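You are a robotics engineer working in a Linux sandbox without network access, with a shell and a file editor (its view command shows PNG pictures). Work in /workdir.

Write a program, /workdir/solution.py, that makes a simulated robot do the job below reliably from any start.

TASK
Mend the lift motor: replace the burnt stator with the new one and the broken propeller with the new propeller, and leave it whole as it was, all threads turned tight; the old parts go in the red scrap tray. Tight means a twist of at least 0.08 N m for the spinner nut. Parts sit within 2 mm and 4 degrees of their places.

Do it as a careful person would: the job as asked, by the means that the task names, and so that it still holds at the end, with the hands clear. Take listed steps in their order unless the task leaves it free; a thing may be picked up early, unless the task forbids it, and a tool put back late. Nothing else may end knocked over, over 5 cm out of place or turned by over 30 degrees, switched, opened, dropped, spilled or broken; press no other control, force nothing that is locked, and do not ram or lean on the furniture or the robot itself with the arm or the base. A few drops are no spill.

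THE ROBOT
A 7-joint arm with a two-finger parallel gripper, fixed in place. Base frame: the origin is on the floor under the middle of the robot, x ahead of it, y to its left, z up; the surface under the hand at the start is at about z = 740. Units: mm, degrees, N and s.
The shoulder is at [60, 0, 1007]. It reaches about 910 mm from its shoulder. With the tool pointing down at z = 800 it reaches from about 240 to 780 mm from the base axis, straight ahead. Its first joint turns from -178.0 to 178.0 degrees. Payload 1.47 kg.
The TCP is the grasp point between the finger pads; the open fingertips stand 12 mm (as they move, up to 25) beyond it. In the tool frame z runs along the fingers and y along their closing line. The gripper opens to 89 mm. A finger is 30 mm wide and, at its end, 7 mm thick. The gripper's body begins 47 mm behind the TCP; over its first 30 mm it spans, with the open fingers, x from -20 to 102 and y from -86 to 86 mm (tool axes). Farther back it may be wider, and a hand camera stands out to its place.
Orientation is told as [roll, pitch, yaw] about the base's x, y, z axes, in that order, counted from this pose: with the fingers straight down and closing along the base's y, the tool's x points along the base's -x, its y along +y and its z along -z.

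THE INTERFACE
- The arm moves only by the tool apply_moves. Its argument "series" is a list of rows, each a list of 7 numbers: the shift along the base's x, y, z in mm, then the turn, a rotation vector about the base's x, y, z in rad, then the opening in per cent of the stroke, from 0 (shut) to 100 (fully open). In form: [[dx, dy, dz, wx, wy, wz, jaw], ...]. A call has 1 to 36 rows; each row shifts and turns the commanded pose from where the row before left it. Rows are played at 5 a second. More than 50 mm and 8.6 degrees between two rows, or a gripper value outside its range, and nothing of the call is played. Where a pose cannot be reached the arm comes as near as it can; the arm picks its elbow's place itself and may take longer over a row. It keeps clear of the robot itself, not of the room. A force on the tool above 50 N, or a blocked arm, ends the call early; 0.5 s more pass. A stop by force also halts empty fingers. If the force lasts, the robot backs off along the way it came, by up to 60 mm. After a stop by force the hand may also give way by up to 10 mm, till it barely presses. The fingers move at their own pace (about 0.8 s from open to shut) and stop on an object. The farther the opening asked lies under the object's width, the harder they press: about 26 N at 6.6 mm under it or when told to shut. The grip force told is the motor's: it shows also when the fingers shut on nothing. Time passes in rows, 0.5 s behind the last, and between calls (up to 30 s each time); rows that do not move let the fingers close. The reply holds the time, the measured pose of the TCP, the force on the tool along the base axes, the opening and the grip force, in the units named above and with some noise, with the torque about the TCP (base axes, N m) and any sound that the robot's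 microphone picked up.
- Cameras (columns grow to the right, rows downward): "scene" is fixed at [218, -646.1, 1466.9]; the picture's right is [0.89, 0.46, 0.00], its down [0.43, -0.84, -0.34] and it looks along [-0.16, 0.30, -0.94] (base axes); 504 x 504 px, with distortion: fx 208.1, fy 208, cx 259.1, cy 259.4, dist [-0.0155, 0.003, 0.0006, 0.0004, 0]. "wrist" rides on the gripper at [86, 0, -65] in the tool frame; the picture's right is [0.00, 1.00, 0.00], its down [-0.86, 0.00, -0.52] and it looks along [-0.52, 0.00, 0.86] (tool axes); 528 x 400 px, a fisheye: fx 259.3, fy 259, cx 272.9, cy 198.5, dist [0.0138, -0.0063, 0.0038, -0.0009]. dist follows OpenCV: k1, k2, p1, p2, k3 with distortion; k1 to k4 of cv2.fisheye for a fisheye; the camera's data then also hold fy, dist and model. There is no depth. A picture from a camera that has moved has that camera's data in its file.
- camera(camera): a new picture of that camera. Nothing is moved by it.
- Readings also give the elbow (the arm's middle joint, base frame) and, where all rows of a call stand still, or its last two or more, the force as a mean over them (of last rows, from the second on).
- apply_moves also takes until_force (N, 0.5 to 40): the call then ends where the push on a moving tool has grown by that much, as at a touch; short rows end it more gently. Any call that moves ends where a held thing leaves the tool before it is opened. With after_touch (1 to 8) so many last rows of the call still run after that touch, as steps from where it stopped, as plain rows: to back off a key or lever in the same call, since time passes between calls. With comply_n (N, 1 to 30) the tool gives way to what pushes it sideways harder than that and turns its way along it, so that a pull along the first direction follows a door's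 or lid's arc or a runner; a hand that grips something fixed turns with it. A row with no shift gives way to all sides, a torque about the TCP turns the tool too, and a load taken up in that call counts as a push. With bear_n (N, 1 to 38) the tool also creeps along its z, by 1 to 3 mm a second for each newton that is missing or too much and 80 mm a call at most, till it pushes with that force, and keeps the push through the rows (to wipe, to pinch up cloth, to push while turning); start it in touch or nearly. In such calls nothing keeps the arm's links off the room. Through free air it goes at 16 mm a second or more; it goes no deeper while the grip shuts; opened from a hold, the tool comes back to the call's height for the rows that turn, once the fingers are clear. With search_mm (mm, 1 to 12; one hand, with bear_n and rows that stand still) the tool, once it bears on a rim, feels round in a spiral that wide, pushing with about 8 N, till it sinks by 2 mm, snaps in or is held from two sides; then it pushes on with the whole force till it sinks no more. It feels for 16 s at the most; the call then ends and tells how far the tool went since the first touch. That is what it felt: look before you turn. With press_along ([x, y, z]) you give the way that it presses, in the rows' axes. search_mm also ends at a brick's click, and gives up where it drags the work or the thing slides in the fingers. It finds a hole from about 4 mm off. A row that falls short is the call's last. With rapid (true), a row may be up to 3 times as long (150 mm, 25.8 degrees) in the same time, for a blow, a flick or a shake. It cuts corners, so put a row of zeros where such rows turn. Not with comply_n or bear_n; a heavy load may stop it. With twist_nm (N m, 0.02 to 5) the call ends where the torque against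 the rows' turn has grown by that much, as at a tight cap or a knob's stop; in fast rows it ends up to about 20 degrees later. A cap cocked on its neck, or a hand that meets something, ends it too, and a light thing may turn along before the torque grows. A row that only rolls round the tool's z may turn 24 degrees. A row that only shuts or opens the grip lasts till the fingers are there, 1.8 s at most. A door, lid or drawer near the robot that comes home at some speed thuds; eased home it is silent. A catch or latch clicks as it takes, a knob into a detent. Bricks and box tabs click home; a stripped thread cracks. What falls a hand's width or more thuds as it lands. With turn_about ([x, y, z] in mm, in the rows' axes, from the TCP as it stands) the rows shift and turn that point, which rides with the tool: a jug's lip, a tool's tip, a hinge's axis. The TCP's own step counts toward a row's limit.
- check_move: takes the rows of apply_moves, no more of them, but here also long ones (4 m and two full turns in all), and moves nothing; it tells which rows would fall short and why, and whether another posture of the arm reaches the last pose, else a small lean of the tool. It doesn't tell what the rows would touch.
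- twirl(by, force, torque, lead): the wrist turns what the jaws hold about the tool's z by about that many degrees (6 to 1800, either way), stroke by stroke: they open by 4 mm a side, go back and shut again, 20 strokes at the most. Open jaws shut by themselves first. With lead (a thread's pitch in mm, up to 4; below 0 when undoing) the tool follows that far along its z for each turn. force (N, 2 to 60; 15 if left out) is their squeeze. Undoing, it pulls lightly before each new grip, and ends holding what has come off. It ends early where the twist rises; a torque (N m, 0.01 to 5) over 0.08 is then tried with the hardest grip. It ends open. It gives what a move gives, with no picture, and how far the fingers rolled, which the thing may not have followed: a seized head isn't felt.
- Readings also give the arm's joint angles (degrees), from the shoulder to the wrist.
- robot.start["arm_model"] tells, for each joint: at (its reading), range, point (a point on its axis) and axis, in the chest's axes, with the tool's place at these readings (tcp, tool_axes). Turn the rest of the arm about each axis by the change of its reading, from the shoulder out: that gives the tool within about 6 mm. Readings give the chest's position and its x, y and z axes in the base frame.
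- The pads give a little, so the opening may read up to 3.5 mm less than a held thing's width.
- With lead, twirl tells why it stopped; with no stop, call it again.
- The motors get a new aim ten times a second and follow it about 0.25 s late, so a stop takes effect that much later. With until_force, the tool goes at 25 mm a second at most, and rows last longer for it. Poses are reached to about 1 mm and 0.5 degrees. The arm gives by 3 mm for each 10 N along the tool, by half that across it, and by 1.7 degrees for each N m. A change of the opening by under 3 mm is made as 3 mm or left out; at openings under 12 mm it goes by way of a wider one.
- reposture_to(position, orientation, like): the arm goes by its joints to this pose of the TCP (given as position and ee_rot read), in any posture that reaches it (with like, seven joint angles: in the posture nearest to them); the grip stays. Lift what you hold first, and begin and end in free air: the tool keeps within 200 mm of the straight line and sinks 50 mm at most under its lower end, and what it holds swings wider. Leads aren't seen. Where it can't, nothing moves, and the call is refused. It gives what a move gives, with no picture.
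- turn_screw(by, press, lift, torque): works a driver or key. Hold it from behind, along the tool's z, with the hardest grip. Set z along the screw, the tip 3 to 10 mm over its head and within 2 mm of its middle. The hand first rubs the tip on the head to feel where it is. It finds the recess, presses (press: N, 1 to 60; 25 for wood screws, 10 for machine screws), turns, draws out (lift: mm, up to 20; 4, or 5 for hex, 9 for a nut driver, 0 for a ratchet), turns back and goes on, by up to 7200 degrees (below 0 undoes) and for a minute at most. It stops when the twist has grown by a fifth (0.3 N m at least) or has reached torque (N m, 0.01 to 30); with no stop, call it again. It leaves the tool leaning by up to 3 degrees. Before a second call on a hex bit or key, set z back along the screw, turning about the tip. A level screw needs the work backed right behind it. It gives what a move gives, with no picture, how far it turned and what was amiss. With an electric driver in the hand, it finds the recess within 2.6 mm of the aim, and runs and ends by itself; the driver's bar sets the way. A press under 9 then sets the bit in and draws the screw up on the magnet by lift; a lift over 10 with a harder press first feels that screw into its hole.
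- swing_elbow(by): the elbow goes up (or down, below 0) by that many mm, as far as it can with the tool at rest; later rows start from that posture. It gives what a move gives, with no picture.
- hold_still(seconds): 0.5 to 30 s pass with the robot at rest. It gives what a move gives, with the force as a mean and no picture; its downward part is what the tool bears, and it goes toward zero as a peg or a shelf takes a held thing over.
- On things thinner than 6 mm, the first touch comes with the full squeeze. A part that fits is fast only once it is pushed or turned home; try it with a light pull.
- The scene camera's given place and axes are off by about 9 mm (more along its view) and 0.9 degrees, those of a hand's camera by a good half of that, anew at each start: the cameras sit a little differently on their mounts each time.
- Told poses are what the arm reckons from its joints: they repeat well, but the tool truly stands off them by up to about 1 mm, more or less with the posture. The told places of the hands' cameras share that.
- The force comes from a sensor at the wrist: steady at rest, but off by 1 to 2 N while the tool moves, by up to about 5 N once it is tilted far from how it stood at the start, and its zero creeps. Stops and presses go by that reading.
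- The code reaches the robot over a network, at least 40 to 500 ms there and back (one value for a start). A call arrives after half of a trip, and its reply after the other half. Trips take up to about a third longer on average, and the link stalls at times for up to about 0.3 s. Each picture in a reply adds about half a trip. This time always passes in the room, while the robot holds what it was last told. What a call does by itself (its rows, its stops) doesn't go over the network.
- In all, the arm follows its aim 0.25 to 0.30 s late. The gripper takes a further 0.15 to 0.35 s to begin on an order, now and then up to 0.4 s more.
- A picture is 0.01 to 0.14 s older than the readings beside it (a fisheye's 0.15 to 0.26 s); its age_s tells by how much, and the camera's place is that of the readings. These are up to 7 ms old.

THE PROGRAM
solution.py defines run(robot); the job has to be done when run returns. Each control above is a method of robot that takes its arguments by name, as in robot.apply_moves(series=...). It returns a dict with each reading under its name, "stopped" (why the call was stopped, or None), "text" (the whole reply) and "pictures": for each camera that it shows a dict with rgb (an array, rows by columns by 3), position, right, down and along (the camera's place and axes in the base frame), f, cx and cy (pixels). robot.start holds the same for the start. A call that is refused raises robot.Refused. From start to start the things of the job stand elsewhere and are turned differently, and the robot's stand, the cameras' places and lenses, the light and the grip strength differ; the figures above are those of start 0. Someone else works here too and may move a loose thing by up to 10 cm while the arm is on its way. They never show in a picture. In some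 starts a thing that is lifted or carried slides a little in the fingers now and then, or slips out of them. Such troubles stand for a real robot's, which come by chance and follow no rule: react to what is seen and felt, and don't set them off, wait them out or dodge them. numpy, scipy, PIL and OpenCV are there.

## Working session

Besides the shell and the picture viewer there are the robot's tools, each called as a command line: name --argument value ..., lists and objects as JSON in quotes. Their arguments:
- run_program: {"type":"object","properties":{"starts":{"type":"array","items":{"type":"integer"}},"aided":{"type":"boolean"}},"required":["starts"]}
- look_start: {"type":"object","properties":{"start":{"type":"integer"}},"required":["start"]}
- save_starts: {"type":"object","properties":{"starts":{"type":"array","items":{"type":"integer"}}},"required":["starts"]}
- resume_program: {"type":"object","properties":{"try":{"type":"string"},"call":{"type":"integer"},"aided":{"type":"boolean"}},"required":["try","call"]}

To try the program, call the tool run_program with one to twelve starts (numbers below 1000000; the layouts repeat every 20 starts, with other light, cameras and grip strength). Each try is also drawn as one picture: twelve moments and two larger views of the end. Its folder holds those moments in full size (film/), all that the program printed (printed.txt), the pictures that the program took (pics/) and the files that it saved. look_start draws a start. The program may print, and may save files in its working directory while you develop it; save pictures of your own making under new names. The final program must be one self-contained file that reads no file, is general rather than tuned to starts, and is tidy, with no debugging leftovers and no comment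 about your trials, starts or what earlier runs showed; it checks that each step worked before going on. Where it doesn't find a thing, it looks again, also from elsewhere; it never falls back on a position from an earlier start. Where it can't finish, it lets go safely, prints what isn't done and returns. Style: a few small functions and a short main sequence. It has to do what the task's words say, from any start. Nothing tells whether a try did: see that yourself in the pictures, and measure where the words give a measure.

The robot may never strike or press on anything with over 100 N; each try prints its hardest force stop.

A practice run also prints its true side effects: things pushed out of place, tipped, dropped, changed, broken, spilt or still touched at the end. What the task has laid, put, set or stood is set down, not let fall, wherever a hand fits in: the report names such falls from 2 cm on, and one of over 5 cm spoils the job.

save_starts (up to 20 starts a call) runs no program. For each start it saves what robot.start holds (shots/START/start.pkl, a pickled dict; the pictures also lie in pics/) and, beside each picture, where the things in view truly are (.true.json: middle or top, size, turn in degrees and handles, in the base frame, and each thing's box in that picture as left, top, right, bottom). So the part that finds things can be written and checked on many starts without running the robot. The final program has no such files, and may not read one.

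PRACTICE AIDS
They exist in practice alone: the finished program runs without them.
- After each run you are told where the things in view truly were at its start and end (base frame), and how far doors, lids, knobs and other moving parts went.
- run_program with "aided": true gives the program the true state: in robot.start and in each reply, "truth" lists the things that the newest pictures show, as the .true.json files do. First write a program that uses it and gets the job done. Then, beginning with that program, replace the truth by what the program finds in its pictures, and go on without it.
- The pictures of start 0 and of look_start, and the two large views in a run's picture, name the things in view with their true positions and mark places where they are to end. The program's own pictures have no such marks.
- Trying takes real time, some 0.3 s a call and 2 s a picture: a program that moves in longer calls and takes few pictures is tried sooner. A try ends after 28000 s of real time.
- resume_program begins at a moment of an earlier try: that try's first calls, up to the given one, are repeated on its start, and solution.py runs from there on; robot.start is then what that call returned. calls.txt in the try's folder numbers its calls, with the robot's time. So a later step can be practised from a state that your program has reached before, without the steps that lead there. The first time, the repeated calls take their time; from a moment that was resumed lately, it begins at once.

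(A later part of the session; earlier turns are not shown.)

```bash
cd /workdir; sed -n 1,420p solution.py
```

```text
"""Mends the lift motor: strips it, scraps the old stator and propeller, rebuilds it with the new ones.

Lengths are in mm and angles in degrees. Places on the board are (u, v) from the motor's
axis: u points away from the robot, v away from the scrap tray. A tilt is a level vector:
its length is the angle by which a part's axis leans, its direction the way it leans.
"""
from dataclasses import dataclass
from itertools import product
from typing import NamedTuple

import cv2
import numpy as np
from scipy.ndimage import maximum_filter1d
from scipy.optimize import differential_evolution, least_squares
from scipy.spatial.transform import Rotation as Rot

# Heights of what a part can rest on.
TABLE = 740.0
BOARD = TABLE + 9
TRAY_FLOOR, TRAY_RIM = BOARD + 4, BOARD + 24
PEG, BLOCK, POST = BOARD + 12, BOARD + 18, BOARD + 44

# Rectangles as (u from, u to, v from, v to).
BOARD_SIZE, BLOCK_SIZE, TRAY_SIZE = (-95, 165, -275, 275), (-42, 42, -55, 55), (-122, 122, -57, 57)
WORK_AREA = (-370, 200, -400, 340)

# What stands fixed about the motor, each with the height of its top.
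FIXTURES = {
    'board': (BOARD_SIZE, BOARD), 'block': (BLOCK_SIZE, BLOCK), 'post': ((-7, 7, -7, 7), POST),
    'connector': ((-10, 10, -62, -48), BLOCK + 8), 'peg': ((42, 48, 197, 203), PEG + 13),
    'foot of the peg': ((30, 60, 185, 215), PEG), 'tub': ((-120, 190, 340, 400), TABLE + 84),
    'leaflet': ((245, 250, -170, 170), POST + 30),
}

# Colours as ranges of hue, saturation and value.
RED = (-15, 14), (0.5, 1), (0.12, 9)
COPPER = (12, 28.5), (0.2, 1), (0.2, 9)
GOLD = (28, 62), (0.62, 1), (0.15, 9)
BEIGE = (25, 60), (0.12, 0.45), (0.15, 9)
PALE_BLUE = (185, 235), (0.1, 0.5), (0.25, 9)
DEEP_BLUE = (180, 235), (0.48, 1), (0.15, 9)
WHITE = (0, 360), (0, 0.22), (0.3, 9)
GREY = (0, 360), (0, 0.3), (0, 0.7)
BLACK = (0, 360), (0, 1), (0, 0.27)
BOARD_RGB = np.array([118.0, 143.0, 170.0])

SHOULDER = np.array([60.0, 0.0, 1007.0])
FINGER = 25.0  # from the TCP to the tips of the nearly shut fingers
GIVE = np.array([0.15, 0.15, 0.3])  # mm per N
PITCH_RANGE = (-25, 68)  # beyond it the hand's body meets the table
STROKE, THREAD_PITCH, THREAD_LENGTH = 300.0, 1.0, 6.3
LOOSE = 2.0  # how far the bell stands over its seat when it is not snapped on
UPRIGHT = np.zeros(2)
TRIES = 12


class Setback(Exception):
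    """A step did not work out."""


class Match(NamedTuple):
    """How well a part's looks fit a pose, the middle of its face there, and how it rests."""
    score: float
    spot: np.ndarray
    support: float
    tilt: np.ndarray
    doubt: float = 0.0  # how much of the score a plain straight edge would give
    heading: float = 0.0


class Grasp(NamedTuple):
    """A way to take a part."""
    pose: np.ndarray
    room: float  # round the fingers when they are only just open
    shift: float  # from the part's middle


class Grip(NamedTuple):
    """How a part sits in the hand."""
    foot: np.ndarray  # in the hand's axes
    length: float  # twice as far as it reaches out ahead or behind
    pitch: float  # the hand's pitch for setting it down
    lean: float  # the angle by which it then still leans
    turn: float  # its heading less the hand's yaw


@dataclass(eq=False)
class Part:
    """A part's shape and looks, and what is known of where it is."""
    name: str
    width: float
    height: float
    seat: float  # height of its foot on the motor
    hold: float  # height of the fingertips over its foot
    face: float  # height of its top face over its foot
    pieces: list  # (colour, discs): each piece is the hull of some discs (radius, height)
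    leans: tuple  # angles at which it comes to lie when it is not upright
    repeat: float = 0.0  # it looks the same after this turn; 0 for any
    blades: tuple = ()  # their lengths behind the hub and ahead of it
    lined_up: float = 0.0  # its heading on the motor
    foot: np.ndarray = None
    tilt: np.ndarray = None
    heading: float = 0.0
    fitted: bool = False

    @property
    def length(self):
        return 2 * max(self.blades, default=self.width / 2)

    @property
    def lying(self):
        return np.linalg.norm(self.tilt) > 45

    @property
    def discs(self):
        return np.array([(self.width / 2, 0), (self.width / 2, self.face), (3, self.height)])

    def sag(self, lean):
        """How far its lowest point lies under its foot when it leans by that angle."""
        return (self.discs @ [np.sin(np.radians(lean)), -np.cos(np.radians(lean))]).max()

    def outline(self):
        """Points on its edges, where it now is."""
        blades = [border((-self.blades[0], self.blades[1], -12, 12), [0, 0], self.heading, 9)] if self.blades else []
        return np.vstack([rims(self.discs), *blades]) @ tipped(self.tilt).T + self.foot

    def spot(self):
        """The middle of its top face."""
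        return self.foot + self.face * tipped(self.tilt)[:, 2]

    def note(self, match):
        self.foot = match.spot - self.face * tipped(match.tilt)[:, 2]
        self.tilt, self.heading = match.tilt, match.heading


def make_parts():
    """The nut, collar and bell, the broken and new propellers, the burnt and new stators, and the motor's base."""
    dome = [(RED, [(10.3, 0), (10.3, 12), (9.3, 16), (7.2, 20), (4, 23.5), (0.5, 25)])]
    washer = [(DEEP_BLUE, [(10.8, 0), (10.8, 8)]), (DEEP_BLUE, [(10.8, 8)]), (None, [(3.3, 8)])]
    can = [(BLACK, [(23, 0), (23, 18.5)]), (GOLD, [(23, 18.5), (23, 22), (22, 23)]), (None, [(19.2, 23)]),
           (GOLD, [(9.3, 23.5)]), (None, [(2.6, 25), (2.6, 52)])]
    old_hub, new_hub = ([(colour, [(10.8, 0), (10.8, 11)]), (colour, [(10.8, 11)]), (None, [(3.4, 11)])]
                        for colour in (BEIGE, WHITE))
    core, core_hole = [(19.8, 2), (19.8, 12.7)], (None, [(7.2, 14)])
    windings = [(None, core), (COPPER, [(18, 13)]), (None, [(9.6, 14)]), core_hole]
    return [
        Part('spinner nut', 20.4, 25, BOARD + 71, 2, 11, dome, (90, 117)),
        Part('collar', 22, 8, BOARD + 63, 1.8, 8, washer, (24, 45, 90)),
        Part('bell', 48, 52, BOARD + 27, 6, 23, can, (18, 90, 126), 60),
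        Part('broken propeller', 22, 11, BOARD + 52, 1.8, 11, old_hub, (90,), 180, (68, 101)),
        Part('new propeller', 22, 11, BOARD + 52, 1.8, 11, new_hub, (90,), 180, (101, 101)),
        Part('burnt stator', 40, 14, BOARD + 29, 1.5, 14, [(BLACK, core), core_hole], (21, 45, 90)),
        Part('new stator', 40, 14, BOARD + 29, 1.5, 14, windings, (21, 45, 90), 30),
        Part('base', 13, 26, BLOCK, 0, 26, [(GREY, [(22, 0), (22, 4)]), (None, [(6.5, 4), (6.5, 26)])], ()),
    ]


# ---------------------------------------------------------------- geometry

def turn(yaw):
    return Rot.from_euler('z', yaw, degrees=True).as_matrix()


def tipped(tilt):
    """The axes of a part with that tilt."""
    return Rot.from_rotvec([-tilt[1], tilt[0], 0], degrees=True).as_matrix()


def attitude(pose):
    return Rot.from_euler('xyz', pose[3:], degrees=True)


def wrap(angle, period=360.0):
    return (angle + period / 2) % period - period / 2


def direction(vector):
    return np.degrees(np.arctan2(vector[1], vector[0]))


def bearing(place):
    """The direction in which a place lies from the shoulder."""
    return direction(place[:2] - SHOULDER[:2])


def apart(a, b):
    """The level distance between places."""
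    return np.linalg.norm(a[..., :2] - b[..., :2], axis=-1)


def raised(pose, by):
    return pose + by * np.eye(len(pose))[2]


def circle(count):
    angles = np.linspace(0, 2 * np.pi, count, endpoint=False)
    return np.c_[np.cos(angles), np.sin(angles)]


def rims(discs):
    return np.vstack([np.c_[radius * circle(40), np.full(40, height)] for radius, height in discs])


def inside(places, box, margin=0):
    u, v = places[..., 0], places[..., 1]
    return (u > box[0] - margin) & (u < box[1] + margin) & (v > box[2] - margin) & (v < box[3] + margin)


def border(box, centre, yaw, top):
    """Points round a rectangle."""
    corners = np.array([[u, v, 0] for u, v in zip(np.repeat(box[:2], 2), np.roll(np.repeat(box[2:], 2), -1))])
    edges = np.vstack([np.linspace(a, b, 60) for a, b in zip(corners, np.roll(corners, 1, 0))])
    return edges @ turn(yaw).T + [*centre[:2], top]


def hand_pose(place, yaw):
    """Fingertips at a place, pointing down, and leaning outward as far as the reach needs."""
    wrist = max(place[2], 850) + 272 - SHOULDER[2]
    short = apart(place, SHOULDER) - 76 - np.sqrt(640 ** 2 - wrist ** 2)
    lean, way = max(short, 0) / 4.7, np.radians(bearing(place) - yaw)
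    yaw = bearing(place) + (yaw - bearing(place)) % 360
    return np.array([*place, lean * np.sin(way), -lean * np.cos(way), yaw])


def room(pose, points, width, length=0):
    """How far some points are from the hand, opened round a part of that size."""
    x, y, z = attitude(pose).inv().apply(points - pose[:3]).T
    across = abs(y) - width / 2 - np.interp(z, [0, 30, 70], [15, 20, 65])
    ahead, behind = (np.where(z > 62, body, max(16, length / 2)) for body in (115, 45))
    return np.maximum.reduce([across, -x - ahead, x - behind])[z > -1].min(initial=99)


# ---------------------------------------------------------------- seeing

class View:
    """A picture of the hand's camera. `mount` corrects its told place and axes, `gain` its colours."""

    def __init__(self, picture, mount, gain):
        self.told, self.mount = picture, mount
        self.rgb = np.float32(picture['rgb'] * gain)
        self.axes = np.array([picture[name] for name in ('right', 'down', 'along')])

    @property
    def eye(self):
        return self.told['position'] + self.mount[:3] @ self.axes

    def pixels(self, points):
        q = (points - self.eye) @ (Rot.from_rotvec(self.mount[3:]).as_matrix() @ self.axes).T
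        r = np.hypot(q[..., 0], q[..., 1]) + 1e-9
        angle = np.arctan2(r, q[..., 2])
        scale = angle * np.polyval([*self.told['dist'][::-1], 1], angle ** 2) / r
        return q[..., :2] * scale[..., None] * [self.told['f'], self.told['fy']] + [self.told['cx'], self.told['cy']]

    def past_fingers(self, points):
        x, y = np.moveaxis(self.pixels(points) - [self.told['cx'], self.told['cy']], -1, 0)
        return (y < 30) | (abs(x) < 40)

    def colours(self, points):
        return cv2.remap(self.rgb, np.float32(self.pixels(points)), None, cv2.INTER_LINEAR)


def grid(half, cell):
    n = int(half / cell)
    y, x = np.mgrid[-n:n + 1, -n:n + 1] * cell
    return np.stack([x, y, 0 * x], -1)


def shows(rgb, colour):
    hue, sat, value = cv2.split(cv2.cvtColor(rgb / 255, cv2.COLOR_RGB2HSV))
    (h0, h1), (s0, s1), (v0, v1) = colour
    return ((hue - h0) % 360 <= h1 - h0) & (sat >= s0) & (sat <= s1) & (value >= v0) & (value <= v1)


def correlate(field, kernel):
    return cv2.filter2D(np.float32(field), -1, np.float32(kernel), borderType=cv2.BORDER_CONSTANT)


def slopes(layers, cell):
    """Edges as complex numbers, with twice the angle of their normal."""
    gy, gx = np.gradient(cv2.GaussianBlur(layers, (0, 0), max(0.6, 0.5 / cell)), axis=(0, 1))
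    return ((gx + 1j * gy) ** 2).sum(-1) / min(cell, 1.0) ** 2


def edge_field(rgb, cell):
    """The edges of a picture, with a size that nears 1 where they are clear."""
    field = slopes(np.log(rgb + 25), cell)
    return field / (abs(field) + 0.06 ** 2)


def sketch(part, tilt, eye, n, cell):
    """Layers with the ground and each piece of a part, as `eye` sees them in the level plane of its face."""
    axes = tipped(tilt)
    level = eye @ axes[:, 2] + part.face
    layers = np.zeros((2 * n + 1, 2 * n + 1, len(part.pieces) + 1), np.float32)
    layers[..., 0] = 1
    for k in np.argsort([-abs(np.mean(discs, 0)[1] - level) for _, discs in part.pieces], kind='stable'):
        points = (rims(part.pieces[k][1]) - [0, 0, part.face]) @ axes.T
        flat = eye[:2] + (points - eye)[:, :2] * eye[2] / (eye[2] - points[:, 2:])
        fine = np.zeros((8 * n + 4,) * 2, np.uint8)
        cv2.fillConvexPoly(fine, cv2.convexHull(np.int32(((flat / cell + n) * 4 + 1.5) * 16)), 255, shift=4)
        cover = cv2.resize(fine, layers.shape[:2], interpolation=cv2.INTER_AREA) / np.float32(255)
        layers *= 1 - cover[..., None]
        layers[..., k + 1] = cover
    return layers


def likeness(view, part, spot, tilt, half, cell):
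    """Maps of how well a part's edges and colours match with its face at the places round `spot`, and of the doubt."""
    n = int((part.width / 2 + 20) / cell)
    rgb = view.colours(spot + grid((int(half / cell) + n + 0.5) * cell, cell))
    layers = sketch(part, tilt, view.eye - spot, n, cell)
    field, kernel = edge_field(rgb, cell), slopes(layers, cell)
    kernel /= abs(kernel).sum()
    edges = correlate(field.real, kernel.real) + correlate(field.imag, kernel.imag)
    one_way = np.hypot(correlate(field.real, abs(kernel)), correlate(field.imag, abs(kernel)))
    around = abs(cv2.distanceTransform(np.uint8(layers[..., 0] > 0.5), cv2.DIST_L2, 3) * cell - 10) < 4
    tints = []
    for colour in {colour for colour, _ in part.pieces if colour}:
        mask = layers[..., 1:][..., [piece[0] == colour for piece in part.pieces]].sum(-1)
        tints.append(correlate(shows(rgb, colour), mask / (mask.sum() + 1) - around / around.sum() / 2))
    return np.array([edges, np.mean(tints, 0), 0.6 * one_way])[:, n:-n, n:-n]


def pinpoint(views, part, guess, rests, half, cell=0.5):
    """The best match near a guess among some rests."""
    matches = []
    for support, tilt in rests:
        spot = np.array([*guess[:2], support + part.sag(np.linalg.norm(tilt)) + part.face * tipped(tilt)[2, 2]])
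        edges, tint, doubt = np.mean([likeness(view, part, spot, tilt, half, cell) for view in views], 0)
        score = edges + 2 * np.minimum(tint - 0.2, 0)
        j, i = np.add(np.unravel_index(score[1:-1, 1:-1].argmax(), score[1:-1, 1:-1].shape), 1)
        finer = [(a - c) / 2 / min(a - 2 * b + c, -1e-6) for a, b, c in (score[j, i - 1:i + 2], score[j - 1:j + 2, i])]
        spot += grid(half, cell)[j, i] + cell * np.clip([*finer, 0], -1, 1)
        matches.append(Match(score[j, i], spot, support, tilt, doubt[j, i]))
    return max(matches, key=lambda match: match.score)


def rests(part, supports):
    """The ways in which a part may rest: each the height of a support and a tilt."""
    tilts = [UPRIGHT, *(angle * way for angle in part.leans for way in circle(8 if angle < 45 else 16))]
    return [(support, tilt) for support in supports for tilt in tilts]


def settle(views, part, guess, supports, propped):
    """How a part lies near a guess: upright, unless it clearly fits better on its side or, if `propped`, aslant."""
    best = pinpoint(views, part, guess, rests(part, supports), 14, 1.0)
    for step in (12, 12, 6, 3):
        near = [(best.support + rise, best.tilt) for rise in (0, -step / 2, step / 2) if best.support + rise >= TABLE]
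        near += [(best.support, best.tilt + way) for way in step * circle(8)]
        best = pinpoint(views, part, best.spot, near, 7, 0.8)
    upright = pinpoint(views, part, guess, [(support, UPRIGHT) for support in supports], 14, 0.8)
    possible = propped or np.linalg.norm(best.tilt) > 60
    return best if possible and best.score > upright.score + 0.08 else upright


def candidates(view, part, centre, half, allowed):
    """The likeliest few places of a part's face in a wide square."""
    places = centre + grid(half, 1.5)
    edges, tint, doubt = likeness(view, part, centre, UPRIGHT, half, 1.5)
    score = (edges + tint - doubt) * allowed(places)
    for _ in range(10 if part.blades else 5):
        place = places.reshape(-1, 3)[score.argmax()]
        score[apart(places, place) < (10 if part.blades else 25)] = 0
        yield place


def find_patches(view, centre, half, cell, yaws, patches):
    """Fits a pattern of coloured rectangles: the share of it that matches, its origin and its yaw."""
    places = centre + grid(half, cell)
    rgb = view.colours(places)
    seen = ~shows(rgb, BLACK)
    votes = [seen * (2.0 * shows(rgb, colour) - 1) for colour, _ in patches]
    pattern = grid(np.abs([box for _, box in patches]).max() * 1.25, cell)
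    found = []
    for yaw in yaws:
        masks = [inside(pattern @ turn(yaw), box) for _, box in patches]
        score = sum(map(correlate, votes, masks)) / np.sum(masks)
        found.append((score.max(), places[score > score.max() - 0.002].mean(0), yaw))
    return max(found, key=lambda match: match[0])


class Silhouette:
    """Tells how well the edges and the colour of a whole propeller match one view, for many poses of its hub."""
    SPAN = np.r_[-66:-13:4, 14:95:4]
    EDGE = np.c_[SPAN, np.interp(abs(SPAN), [14, 48, 72, 94], [6, 12, 10.5, 6.5]),
                 np.sign(SPAN) * np.interp(abs(SPAN), [14, 48, 94], [2.8, 4.2, 1])]
    RING = np.c_[circle(20), np.zeros(20)]
    POINTS = np.vstack([EDGE, EDGE * [1, -1, -1], 10.8 * RING + [0, 0, 5.5], 3.4 * RING + [0, 0, 5.5]])
    TANGENTS = np.vstack([np.tile([1, 0, 0], (2 * len(SPAN), 1)), *[np.cross(RING, [0, 0, 1])] * 2])

    def __init__(self, view, part):
        field = edge_field(view.rgb, 1.0)
        self.view = view
        self.maps = np.float32(np.dstack([field.real, field.imag, shows(view.rgb, part.pieces[0][0])]))

    def scores(self, poses):
        axes, n = Rot.from_euler('xyz', poses[:, 3:], degrees=True).inv().as_matrix(), len(self.SPAN)
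        at, ahead = (self.view.pixels(points @ axes + poses[:, None, :3])
                     for points in (self.POINTS, self.POINTS + self.TANGENTS))
        on_edges, on_blades = (cv2.remap(self.maps, np.float32(pixels), None, cv2.INTER_LINEAR)
                               for pixels in (at, (at[:, :n] + at[:, n:2 * n]) / 2))
        field = on_edges @ [1, 1j, 0]
        edges = -(field * np.exp(-2j * np.angle((ahead - at) @ [1, 1j]))).real
        rim, hole = (edges[:, ring].mean(1) - 0.8 * abs(field[:, ring].mean(1))
                     for ring in np.split(np.arange(2 * n, at.shape[1]), 2))
        tint = np.minimum(on_blades[..., 2].mean(1) - 0.6, 0)
        return 0.55 * edges[:, :2 * n].mean(1) + 0.15 * rim + 0.3 * hole + 0.5 * tint


def fit_propeller(views, part, chances):
    """Fits a whole propeller from the likeliest few of some chances, each a place and the supports there."""
    *_, last = silhouettes = [Silhouette(view, part) for view in views]

    def rough(place, hub_rests, rolls):
        hub = pinpoint(views[-1:], part, place, hub_rests, 14, 1.0)
        middle = hub.spot - part.face / 2 * tipped(hub.tilt)[:, 2]
        poses = np.array([[*middle, *angles] for angles in product(rolls, (0, -15, 15), range(0, 360, 3))])
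        scores = last.scores(poses)
        return scores.max(), poses[scores.argmax()]
```

```bash
cd /workdir; sed -n 420,830p solution.py
```

```text
    def refined(pose):
        steps, reach = np.eye(6), np.array([7, 7, 25, 55, 25, 18])
        steps[2, :3] = (pose[:3] - last.view.eye) / (pose[2] - last.view.eye[2])
        fit = differential_evolution(
            lambda x: -np.mean([silhouette.scores(pose + x.T @ steps) for silhouette in silhouettes], 0),
            np.c_[-reach, reach], x0=np.zeros(6), popsize=20, maxiter=80, tol=0, seed=0, polish=False,
            updating='deferred', vectorized=True)
        return -fit.fun, pose + fit.x @ steps

    seeds = [(place, rests(part, [support])) for place, supports in chances for support in supports]
    flat = [rough(place, ways[:1], (0, -45, 45)) for place, ways in seeds]
    on_edge = [rough(place, ways[1:], (-82, 82)) for place, ways in seeds]
    flat, on_edge = (sorted(guesses, key=lambda guess: -guess[0]) for guesses in (flat, on_edge))
    heights = {support for _, supports in chances for support in supports}
    return [propeller_match(part, *refined(pose), heights) for _, pose in flat[:3] + on_edge[:2]]


def propeller_match(part, score, pose, supports):
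    """The match for a fitted pose; one that is nearly level on a support is taken to lie flat on it."""
    along, _, axis = attitude(pose).as_matrix().T
    axis, lean = axis * np.sign(axis[2]), direction([abs(axis[2]), np.hypot(*axis[:2])])
    tilt, rest = lean * turn(direction(axis))[:2, 0], pose[2] - part.face / 2 * axis[2] - part.sag(lean)
    support = min(supports, key=lambda height: abs(height - rest))
    if lean < 5 and abs(support - rest) < 4:
        return Match(score, np.array([*pose[:2], support + part.face]), support, UPRIGHT, 0.1, direction(along))
    return Match(score, pose[:3] + part.face / 2 * axis, rest, tilt, 0.1, direction(along @ tipped(tilt)))


def heading_of(view, part, foot):
    """The way in which a blade of a part points, or one of the dark gaps between its teeth or spokes."""
    if part.blades:
        poses = np.array([[*raised(foot, part.face / 2), 0, 0, k / 2] for k in range(720)])
        scores = Silhouette(view, part).scores(poses)
        return np.mean([np.roll(scores, k) for k in range(-3, 4)], 0).argmax() / 2
    if not part.repeat:
        return 0.0
    places, count = grid(17, 0.4), 360 / part.repeat
    spot = places[..., 0] + 1j * places[..., 1]
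    band = (abs(spot) > 10) & (abs(spot) < 17)
    rgb = view.colours(raised(foot, part.face) + places)[band]
    dark = rgb[:, 2] - rgb[:, 0] if count == 6 else -rgb.sum(-1)
    return np.degrees(np.angle(((dark - dark.mean()) * np.exp(1j * count * np.angle(spot[band]))).sum())) / count


def calibrate(views, nut, mount):
    """Fits the camera's mount and the nut's place to views of the nut from several sides."""
    for half in (16, 10, 6, 2):
        matches = [pinpoint([view], nut, nut.foot, [(nut.seat, UPRIGHT)], half, 0.4) for view in views]
        seen = [view.pixels(match.spot) for view, match in zip(views, matches)]

        def misfit(x):
            mount[:], nut.foot = x[2:], np.array([*x[:2], nut.seat])
            off = [view.pixels(raised(nut.foot, nut.face)) - pixel for view, pixel in zip(views, seen)]
            return np.r_[np.ravel(off) / 0.5, x[2:5] / 4, x[5:] / np.radians(0.4)]

        rest = misfit(least_squares(misfit, np.r_[nut.foot[:2], mount], x_scale='jac', loss='soft_l1').x)
    if min(match.score for match in matches) < 0.4 or abs(rest[:-6]).max() > 3:
        raise Setback('the views of the spinner nut do not agree')


# ---------------------------------------------------------------- moving

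class Arm:
    """Moves the point between the fingertips. A pose is (x, y, z, roll, pitch, yaw)."""

    def __init__(self, robot):
        self.robot, self.now, self.gap = robot, robot.start, robot.start['finger_gap']
        self.popped = False  # the bell was last heard to come off its post

    @property
    def pose(self):
        pose = np.array([*self.now['position'], *self.now['ee_rot']], float)
        pose[:3] += attitude(pose).apply([0, 0, -FINGER])
        rough = 180 + bearing(pose) - self.now['joint angles'][6]
        pose[5] = rough + wrap(pose[5] - rough)
        return pose

    def rows(self, poses, step=45.0):
        """Rows that lead through the poses, from where the hand would stand if nothing pushed it."""
        here = self.pose - [*GIVE * self.now.get('mean force', self.now['contact_force']), 0, 0, 0]
        path = [here]
        for there in poses:
            way = there - path[-1]
            count = max(np.linalg.norm(way[:3]) / step, abs(way[3:]).sum() / 8, 1)
            path += list(np.linspace(path[-1], there, int(np.ceil(count)) + 1)[1:])
        tcp = [pose[:3] + attitude(pose).apply([0, 0, FINGER]) for pose in path]
        return [[*tcp[k + 1] - tcp[k], *(attitude(path[k + 1]) * attitude(path[k]).inv()).as_rotvec(), self.gap]
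                for k in range(len(path) - 1)]

    def still(self, count=1):
        return [[0, 0, 0, 0, 0, 0, self.gap]] * count

    def jaws(self, gap):
        self.gap = gap
        return self.still()

    def spin(self, angle, rise=0.0, step=23.9):
        """Rows that roll the hand about the vertical."""
        count = int(abs(angle) / step) + 1
        return [[0, 0, rise / count, 0, 0, np.radians(angle) / count, self.gap]] * count

    def play(self, rows, **how):
        """Plays rows; tells whether they ended at the touch or twist asked for."""
        series = [[*map(float, row[:6]), min(100.0, float(row[6]) / 0.889)] for row in rows]
        for first in range(0, len(series), 36):
            self.now = self.robot.apply_moves(series=series[first:first + 36], **how)
            stopped, text = self.now['stopped'], self.now['text']
            self.popped = 'heard: pop' in text or self.popped and 'heard: snap' not in text
            if stopped and (not how or 'left' in stopped):
                raise Setback(stopped)
            if stopped:
                return True
        return False

    def move(self, *poses, step=45.0, rest=0):
        self.play(self.rows(poses, step) + self.still(rest))

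    def feel(self, pose, force=3.0, step=2.5):
        """Goes gently toward a pose; tells whether something stopped the hand on the way."""
        return self.play(self.rows([pose], step), until_force=force)

    def ease(self):
        """Takes back a light push."""
        self.play(self.still(5), bear_n=1)

    def trim(self, pose):
        """Works off what the joints fell short of a pose, sideways."""
        for _ in range(3):
            if apart(pose, self.pose) > 0.45:
                self.play([[*0.6 * (pose - self.pose)[:2], 0, 0, 0, 0, self.gap]])

    def unwind(self, pose):
        """Goes to a pose by the joints, into a posture with the elbow up and room to roll both ways."""
        try:
            self.now = self.robot.reposture_to(
                position=list(map(float, pose[:3] + attitude(pose).apply([0, 0, FINGER]))),
                orientation=list(map(float, wrap(pose[3:]))),
                like=[float(bearing(pose)), 20, 0, 85, 0, 75, float(180 + bearing(pose) - pose[5])])
        except self.robot.Refused:
            self.move(pose)


# ---------------------------------------------------------------- the job

class Job:
    """What is known of the bench, and the steps of the work."""
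    def __init__(self, robot):
        self.arm = Arm(robot)
        self.mount, self.gain = np.zeros(6), np.ones(3)
        *self.parts, self.base = make_parts()
        self.nut, self.collar, self.bell, self.broken, self.propeller, self.burnt, self.stator = self.parts
        self.axis, self.yaw, self.tray, self.tray_yaw = None, 0.0, None, 0.0
        self.held, self.grip = None, None
        self.misses = []  # places where the part now wanted has proved not to be
        self.tried = []  # places where it could not be taken

    # ---- places

    def at(self, u, v, z):
        return np.array([*(self.axis + turn(self.yaw) @ [u, v, 0])[:2], z])

    def on_board(self, places):
        return (places - self.axis) @ turn(self.yaw)

    def in_tray(self, place, margin=0):
        return inside((place - self.tray) @ turn(self.tray_yaw), TRAY_SIZE, margin)

    def is_scrapped(self, part):
        return part in (self.broken, self.burnt) and self.in_tray(part.outline()).all()

    def mounted_propeller(self):
        return next((part for part in (self.broken, self.propeller) if part.fitted), None)

    def spindle_top(self):
        return self.bell.seat + self.bell.height if self.bell.fitted else POST

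    def supports(self, part, place):
        """The heights on which a part may rest near a place."""
        spot, off_axis = self.on_board(place), apart(place, self.axis)
        top = max((other.seat + other.face for other in self.parts if other.fitted), default=self.stator.seat)
        on_top = part.seat + part.face > top
        chances = [
            (TABLE, not inside(spot, BOARD_SIZE, -25)),
            (BOARD, inside(spot, BOARD_SIZE, 12) and not inside(spot, BLOCK_SIZE, -20)),
            (TRAY_FLOOR, self.in_tray(place)),
            (TRAY_RIM - 8, part.blades and self.in_tray(place, 50)),
            (PEG, part is self.propeller and inside(spot, BOARD_SIZE)),
            (BLOCK, inside(spot, BLOCK_SIZE, 12) and off_axis > 20),
            (top, on_top and off_axis < 35),
            (part.seat + THREAD_LENGTH * (part is self.nut), on_top and off_axis < 15),
            (self.spindle_top() - 7, on_top and off_axis < 15),
        ]
        return sorted({height for height, possible in chances if possible})

    def obstacles(self, but=None):
        """Points on the top edges of all that the hand has to stay off."""
        edges = [border(box, self.axis, self.yaw, top) for box, top in FIXTURES.values()]
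        edges.append(border(TRAY_SIZE, self.tray, self.tray_yaw, TRAY_RIM))
        edges += [part.outline() for part in self.parts if part.foot is not None and part not in (but, self.held)]
        return np.vstack(edges)

    def around(self, part):
        """The obstacles beside a part, without what it sits on."""
        points = self.obstacles(part)
        return points[apart(points, part.spot()) > part.width / 2 - 4]

    def grasp_pose(self, part, yaw, shift):
        """A part on its side is taken so that the hand can pitch it upright, if its top points to the camera."""
        angle, axes = np.linalg.norm(part.tilt), tipped(part.tilt)
        if part.blades:
            tips = part.face / 2 * axes[2, 2] + part.sag(angle) - (-4 if shift else part.hold)
            return hand_pose(raised(part.foot + axes @ turn(yaw) @ [shift, 0, part.face / 2], -tips), yaw)
        foot = part.foot + shift * turn(yaw)[:, 0]
        if not part.lying:
            return hand_pose(foot + part.hold * axes[:, 2], yaw)
        pose = hand_pose(foot + min(part.height / 2, 13) * axes[:, 2], yaw)
        if abs(wrap(yaw - direction(part.tilt))) > 90:
            pose[4] = np.clip(95 - angle, PITCH_RANGE[0], 0)
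        pose[:3] += attitude(pose).apply([0, 0, -9])
        return pose

    def best_grasp(self, part):
        """The handiest grasp with room round a part, off its middle if need be, or else the one with most room."""
        if part.blades:
            yaws = sorted(part.heading + np.array([0, 180]), key=lambda yaw: abs(wrap(yaw - self.yaw - 260)))
        elif part.tilt.any():
            yaws = direction(part.tilt) + np.array([180, 192, 168, 0, 12, -12])
        else:
            yaws = self.yaw + 270 + np.array(sorted(range(-180, 180, 15), key=abs))
        points, grasps = self.around(part), []
        seated = not part.tilt.any() and (apart(part.foot, self.axis) < 3 or part.foot[2] == PEG)
        for shift in (0, 55, -55, 72, -72) if part.blades else (0, 7, -7):
            for pose in (self.grasp_pose(part, yaw, shift) for yaw in yaws if abs(wrap(yaw - bearing(part.foot))) > 10):
                if not (part.blades and shift and pose[2] < TRAY_FLOOR):
                    grasps.append(Grasp(pose, 8 if seated else min(room(pose, points, part.width - 7), 8), shift))
        return max(grasps, key=lambda grasp: grasp.room - 6 * bool(grasp.shift))

    def holding_pose(self, foot, yaw):
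        """The pose that puts the held part's foot at a place, as upright as the hand can set it."""
        pose = hand_pose(raised(foot, self.held.sag(self.grip.lean)), yaw)
        if not pose[3:5].any():
            pose[4] = self.grip.pitch
        pose[:3] -= attitude(pose).apply(self.grip.foot)
        return pose

    def held_foot(self):
        return self.arm.pose[:3] + attitude(self.arm.pose).apply(self.grip.foot)

    def free_spot(self):
        """A place on the table in front of the board, and a yaw, with room for the held part and the hand."""
        points, width, length = self.obstacles(), self.held.width, self.grip.length

        def space(choice):
            around = apart(points, choice[0]).min() - width / 2 - 22
            return min(room(self.holding_pose(*choice), points, width, length), around, 12)

        rows, columns = ((-265,), (0, 70, -70)) if self.grip.lean else ((-157, -230), (-130, -65, 10, 80, 150))
        choices = [(self.at(u, v, TABLE), self.yaw + yaw) for u, v, yaw in product(rows, columns, (270, 90))]
        return max(choices, key=space)

    def lowest(self, pose, points):
        """The height from which the fingertips, and what they hold, pass well over everything."""
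        part = self.held
        width, length = (part.width, self.grip.length) if part else (self.arm.gap - 14, 0)
        hang = part.hold + part.sag(self.grip.lean) / 2 if part else 0
        heights = np.arange(TRAY_RIM + 8, 900, 4)
        clear = (z for z in heights if room(raised(pose, z - 18 - pose[2]), points, width, length) > 8)
        return next(clear, 900) + hang

    def travel(self, pose, rest=0):
        """Goes to a pose, or as near over it as is safe. A part is carried slowly and no higher than need be."""
        here, points = self.arm.pose, self.obstacles()
        stops = np.array([here, *(hand_pose(end[:3], end[5]) for end in (here, pose) if abs(end[4]) > 12), pose])
        path = np.vstack([np.linspace(a, b, int(max(apart(a, b) / 18, abs(b - a)[3:].sum() / 7.5)) + 2)
                          for a, b in zip(stops, stops[1:])])
        need = [self.lowest(step, points) for step in path]
        if self.held:
            wide = maximum_filter1d(need, 3)
            level = np.minimum(np.maximum.accumulate(wide), np.maximum.accumulate(wide[::-1])[::-1])
        else:
            path, level = stops, max(POST + 10, *need)
        path[:, 2] = np.maximum(path[:, 2], level)
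        self.arm.move(*path, raised(pose, max(need[-1] - pose[2], 0)), step=25 if self.held else 45, rest=rest)

    def untwist(self):
        """Brings the elbow back up if it has drifted to a side."""
        if np.abs(self.arm.now['joint angles'][2:5:2]).max() > 35:
            middle = hand_pose(self.at(-70, 0, TABLE + 250), self.yaw + 180)
            self.travel(middle)
            self.arm.unwind(middle)

    # ---- looking

    def look(self):
        return View(self.arm.robot.camera(camera='wrist')['pictures']['wrist'], self.mount, self.gain)

    def look_from(self, place, yaw):
        self.travel(hand_pose(place, yaw), rest=1)
        return self.look()

    def find_board(self):
        """Finds the board, looking about if need be; gives a view of it from above."""
        patches = [(PALE_BLUE, (-95, 165, -150, 275)), (RED, (-87, 157, -266, -150))]
        view = View(self.arm.robot.start['pictures']['wrist'], self.mount, self.gain)
        for way in np.radians([-45, 0, -90, 45, 90]):
            below = np.array([*view.eye[:2], BOARD])
            share, self.axis, self.yaw = find_patches(view, below, 900, 8, range(-180, 180, 4), patches)
            if share > 0.2:
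                self.arm.unwind(hand_pose(self.at(-20, 30, TABLE + 280), self.yaw + 180))
                self.arm.play(self.arm.jaws(89) + self.arm.still())
                view, yaws = self.look(), self.yaw + np.arange(-10, 11)
                share, self.axis, self.yaw = find_patches(view, self.axis, 450, 4, yaws, patches)
                if share > 0.5:
                    return view
            place = SHOULDER + [400 * np.cos(way), 400 * np.sin(way), 50]
            self.arm.unwind(hand_pose(place, np.degrees(way) + 180))
            view = self.look()
        raise Setback('the blue board is nowhere in sight')

    def balanced(self, view):
        """Sets the camera's colours by the board in a view, and gives that view with them."""
        rgb = view.colours(self.at(35, 0, BOARD) + grid(125, 4))
        self.gain[:] = BOARD_RGB / np.median(rgb[shows(rgb, PALE_BLUE)], 0)
        self.gain /= self.gain.mean()
        return View(view.told, self.mount, self.gain)

    def views_of_nut(self, overview):
        """Finds the spinner nut and looks at it from above, from both sides, and from close by at three yaws."""
        arm, nut, yaw = self.arm, self.nut, self.yaw + 180
        spot = next(candidates(overview, nut, self.at(0, 0, nut.seat + nut.face), 40, lambda places: 1))
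        views = []
        for v in (0, 55, -55):
            arm.move(hand_pose(raised(spot, 50) + turn(self.yaw) @ [0, v, 0], yaw), rest=1)
            views.append(self.look())
        match = pinpoint(views[:1], nut, spot, [(nut.seat, UPRIGHT)], 25)
        if match.score < 0.35:
            raise Setback('the spinner nut is not in sight')
        nut.note(match)
        arm.move(hand_pose(raised(nut.foot, 50), yaw), hand_pose(raised(nut.foot, 8), yaw))
        for angle in (90, -90, -90):
            arm.play(arm.spin(angle) + arm.still(2))
            views.append(self.look())
        return views

    def find_motor(self):
        """Finds the motor and the new parts, and calibrates the camera on the spinner nut."""
        self.mount[:], self.gain[:] = 0, 1
        overview = self.balanced(self.find_board())
        views = self.views_of_nut(overview)
        calibrate(views, self.nut, self.mount)
        self.axis = self.nut.foot
        self.tray, self.tray_yaw = self.at(35, -208, TRAY_RIM), self.yaw
        for part in (self.nut, self.collar, self.broken, self.bell, self.burnt, self.base):
            part.foot, part.tilt, part.fitted = self.at(0, 0, part.seat), UPRIGHT, True
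        self.broken.heading = self.propeller.lined_up = heading_of(views[-3], self.broken, self.broken.foot)
        self.propeller.heading, self.stator.lined_up, self.bell.lined_up = self.yaw, self.yaw + 15, self.yaw
        for part in (self.stator, self.propeller):
            self.search(part, overview, self.at(-70, 0, BOARD), 340)

    def search(self, part, view, centre, half):
        """Looks for a part in a wide square of one view, and notes its place if it is there."""
        loose = [other for other in self.parts if other is not part and other.foot is not None and not other.fitted]

        def allowed(places):
            free = [apart(places, spot) > 18 for spot in [other.spot() for other in loose] + self.misses]
            return np.all([inside(self.on_board(places), WORK_AREA), view.past_fingers(places), *free], 0)

        places = *candidates(view, part, np.array([*centre[:2], BOARD + part.face]), half, allowed), self.axis
        chances = [(place, supports) for place in places if (supports := self.supports(part, place))]
        if part.blades:
            matches = fit_propeller([view], part, chances)
        else:
            matches = [pinpoint([view], part, place, rests(part, supports), 14, 1.0) for place, supports in chances]
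        matches = [match for match in matches if allowed(match.spot) and match.score - match.doubt > 0.3]
        if matches:
            part.note(max(matches, key=lambda match: match.score - match.doubt))
        return bool(matches)

    def survey(self, part):
        """Looks for a part from high above, from one side after another."""
        for u, v, yaw in ((-70, 0, 180), (-70, 170, 90), (-70, -170, 270), (-230, 0, 270), (40, 0, 270), (0, 0, 90)):
            view = self.look_from(self.at(u, v, TABLE + 200), self.yaw + yaw)
            if self.search(part, view, self.at(u, v, BOARD), 280):
                return True
        return False

    def locate(self, part):
        """Finds a loose part from above where it last was, or else anywhere, and measures how it lies."""
        lost = part.foot is None
        self.arm.gap = max(part.width + 14, 60)
        for _ in range(5):
            if lost and not self.survey(part):
                break
            self.untwist()
            view = self.look_from(np.array([*part.spot()[:2], TABLE + 150]), self.best_grasp(part).pose[5])
            seen = self.search(part, view, part.foot, 125)
            if seen or lost:
                spot = part.spot()
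                if self.measure(part):
                    return
                self.misses.append(spot)
            lost = not seen
        self.misses, self.tried = [], []
        if self.mounted_propeller():
            self.turn_propeller(90)  # a blade may hide it
        raise Setback(f'the {part.name} cannot be found')

    def measure(self, part):
        """Notes a part's exact pose from two close views; tells whether both show it."""
        spot, yaw = part.spot(), self.best_grasp(part).pose[5]
```

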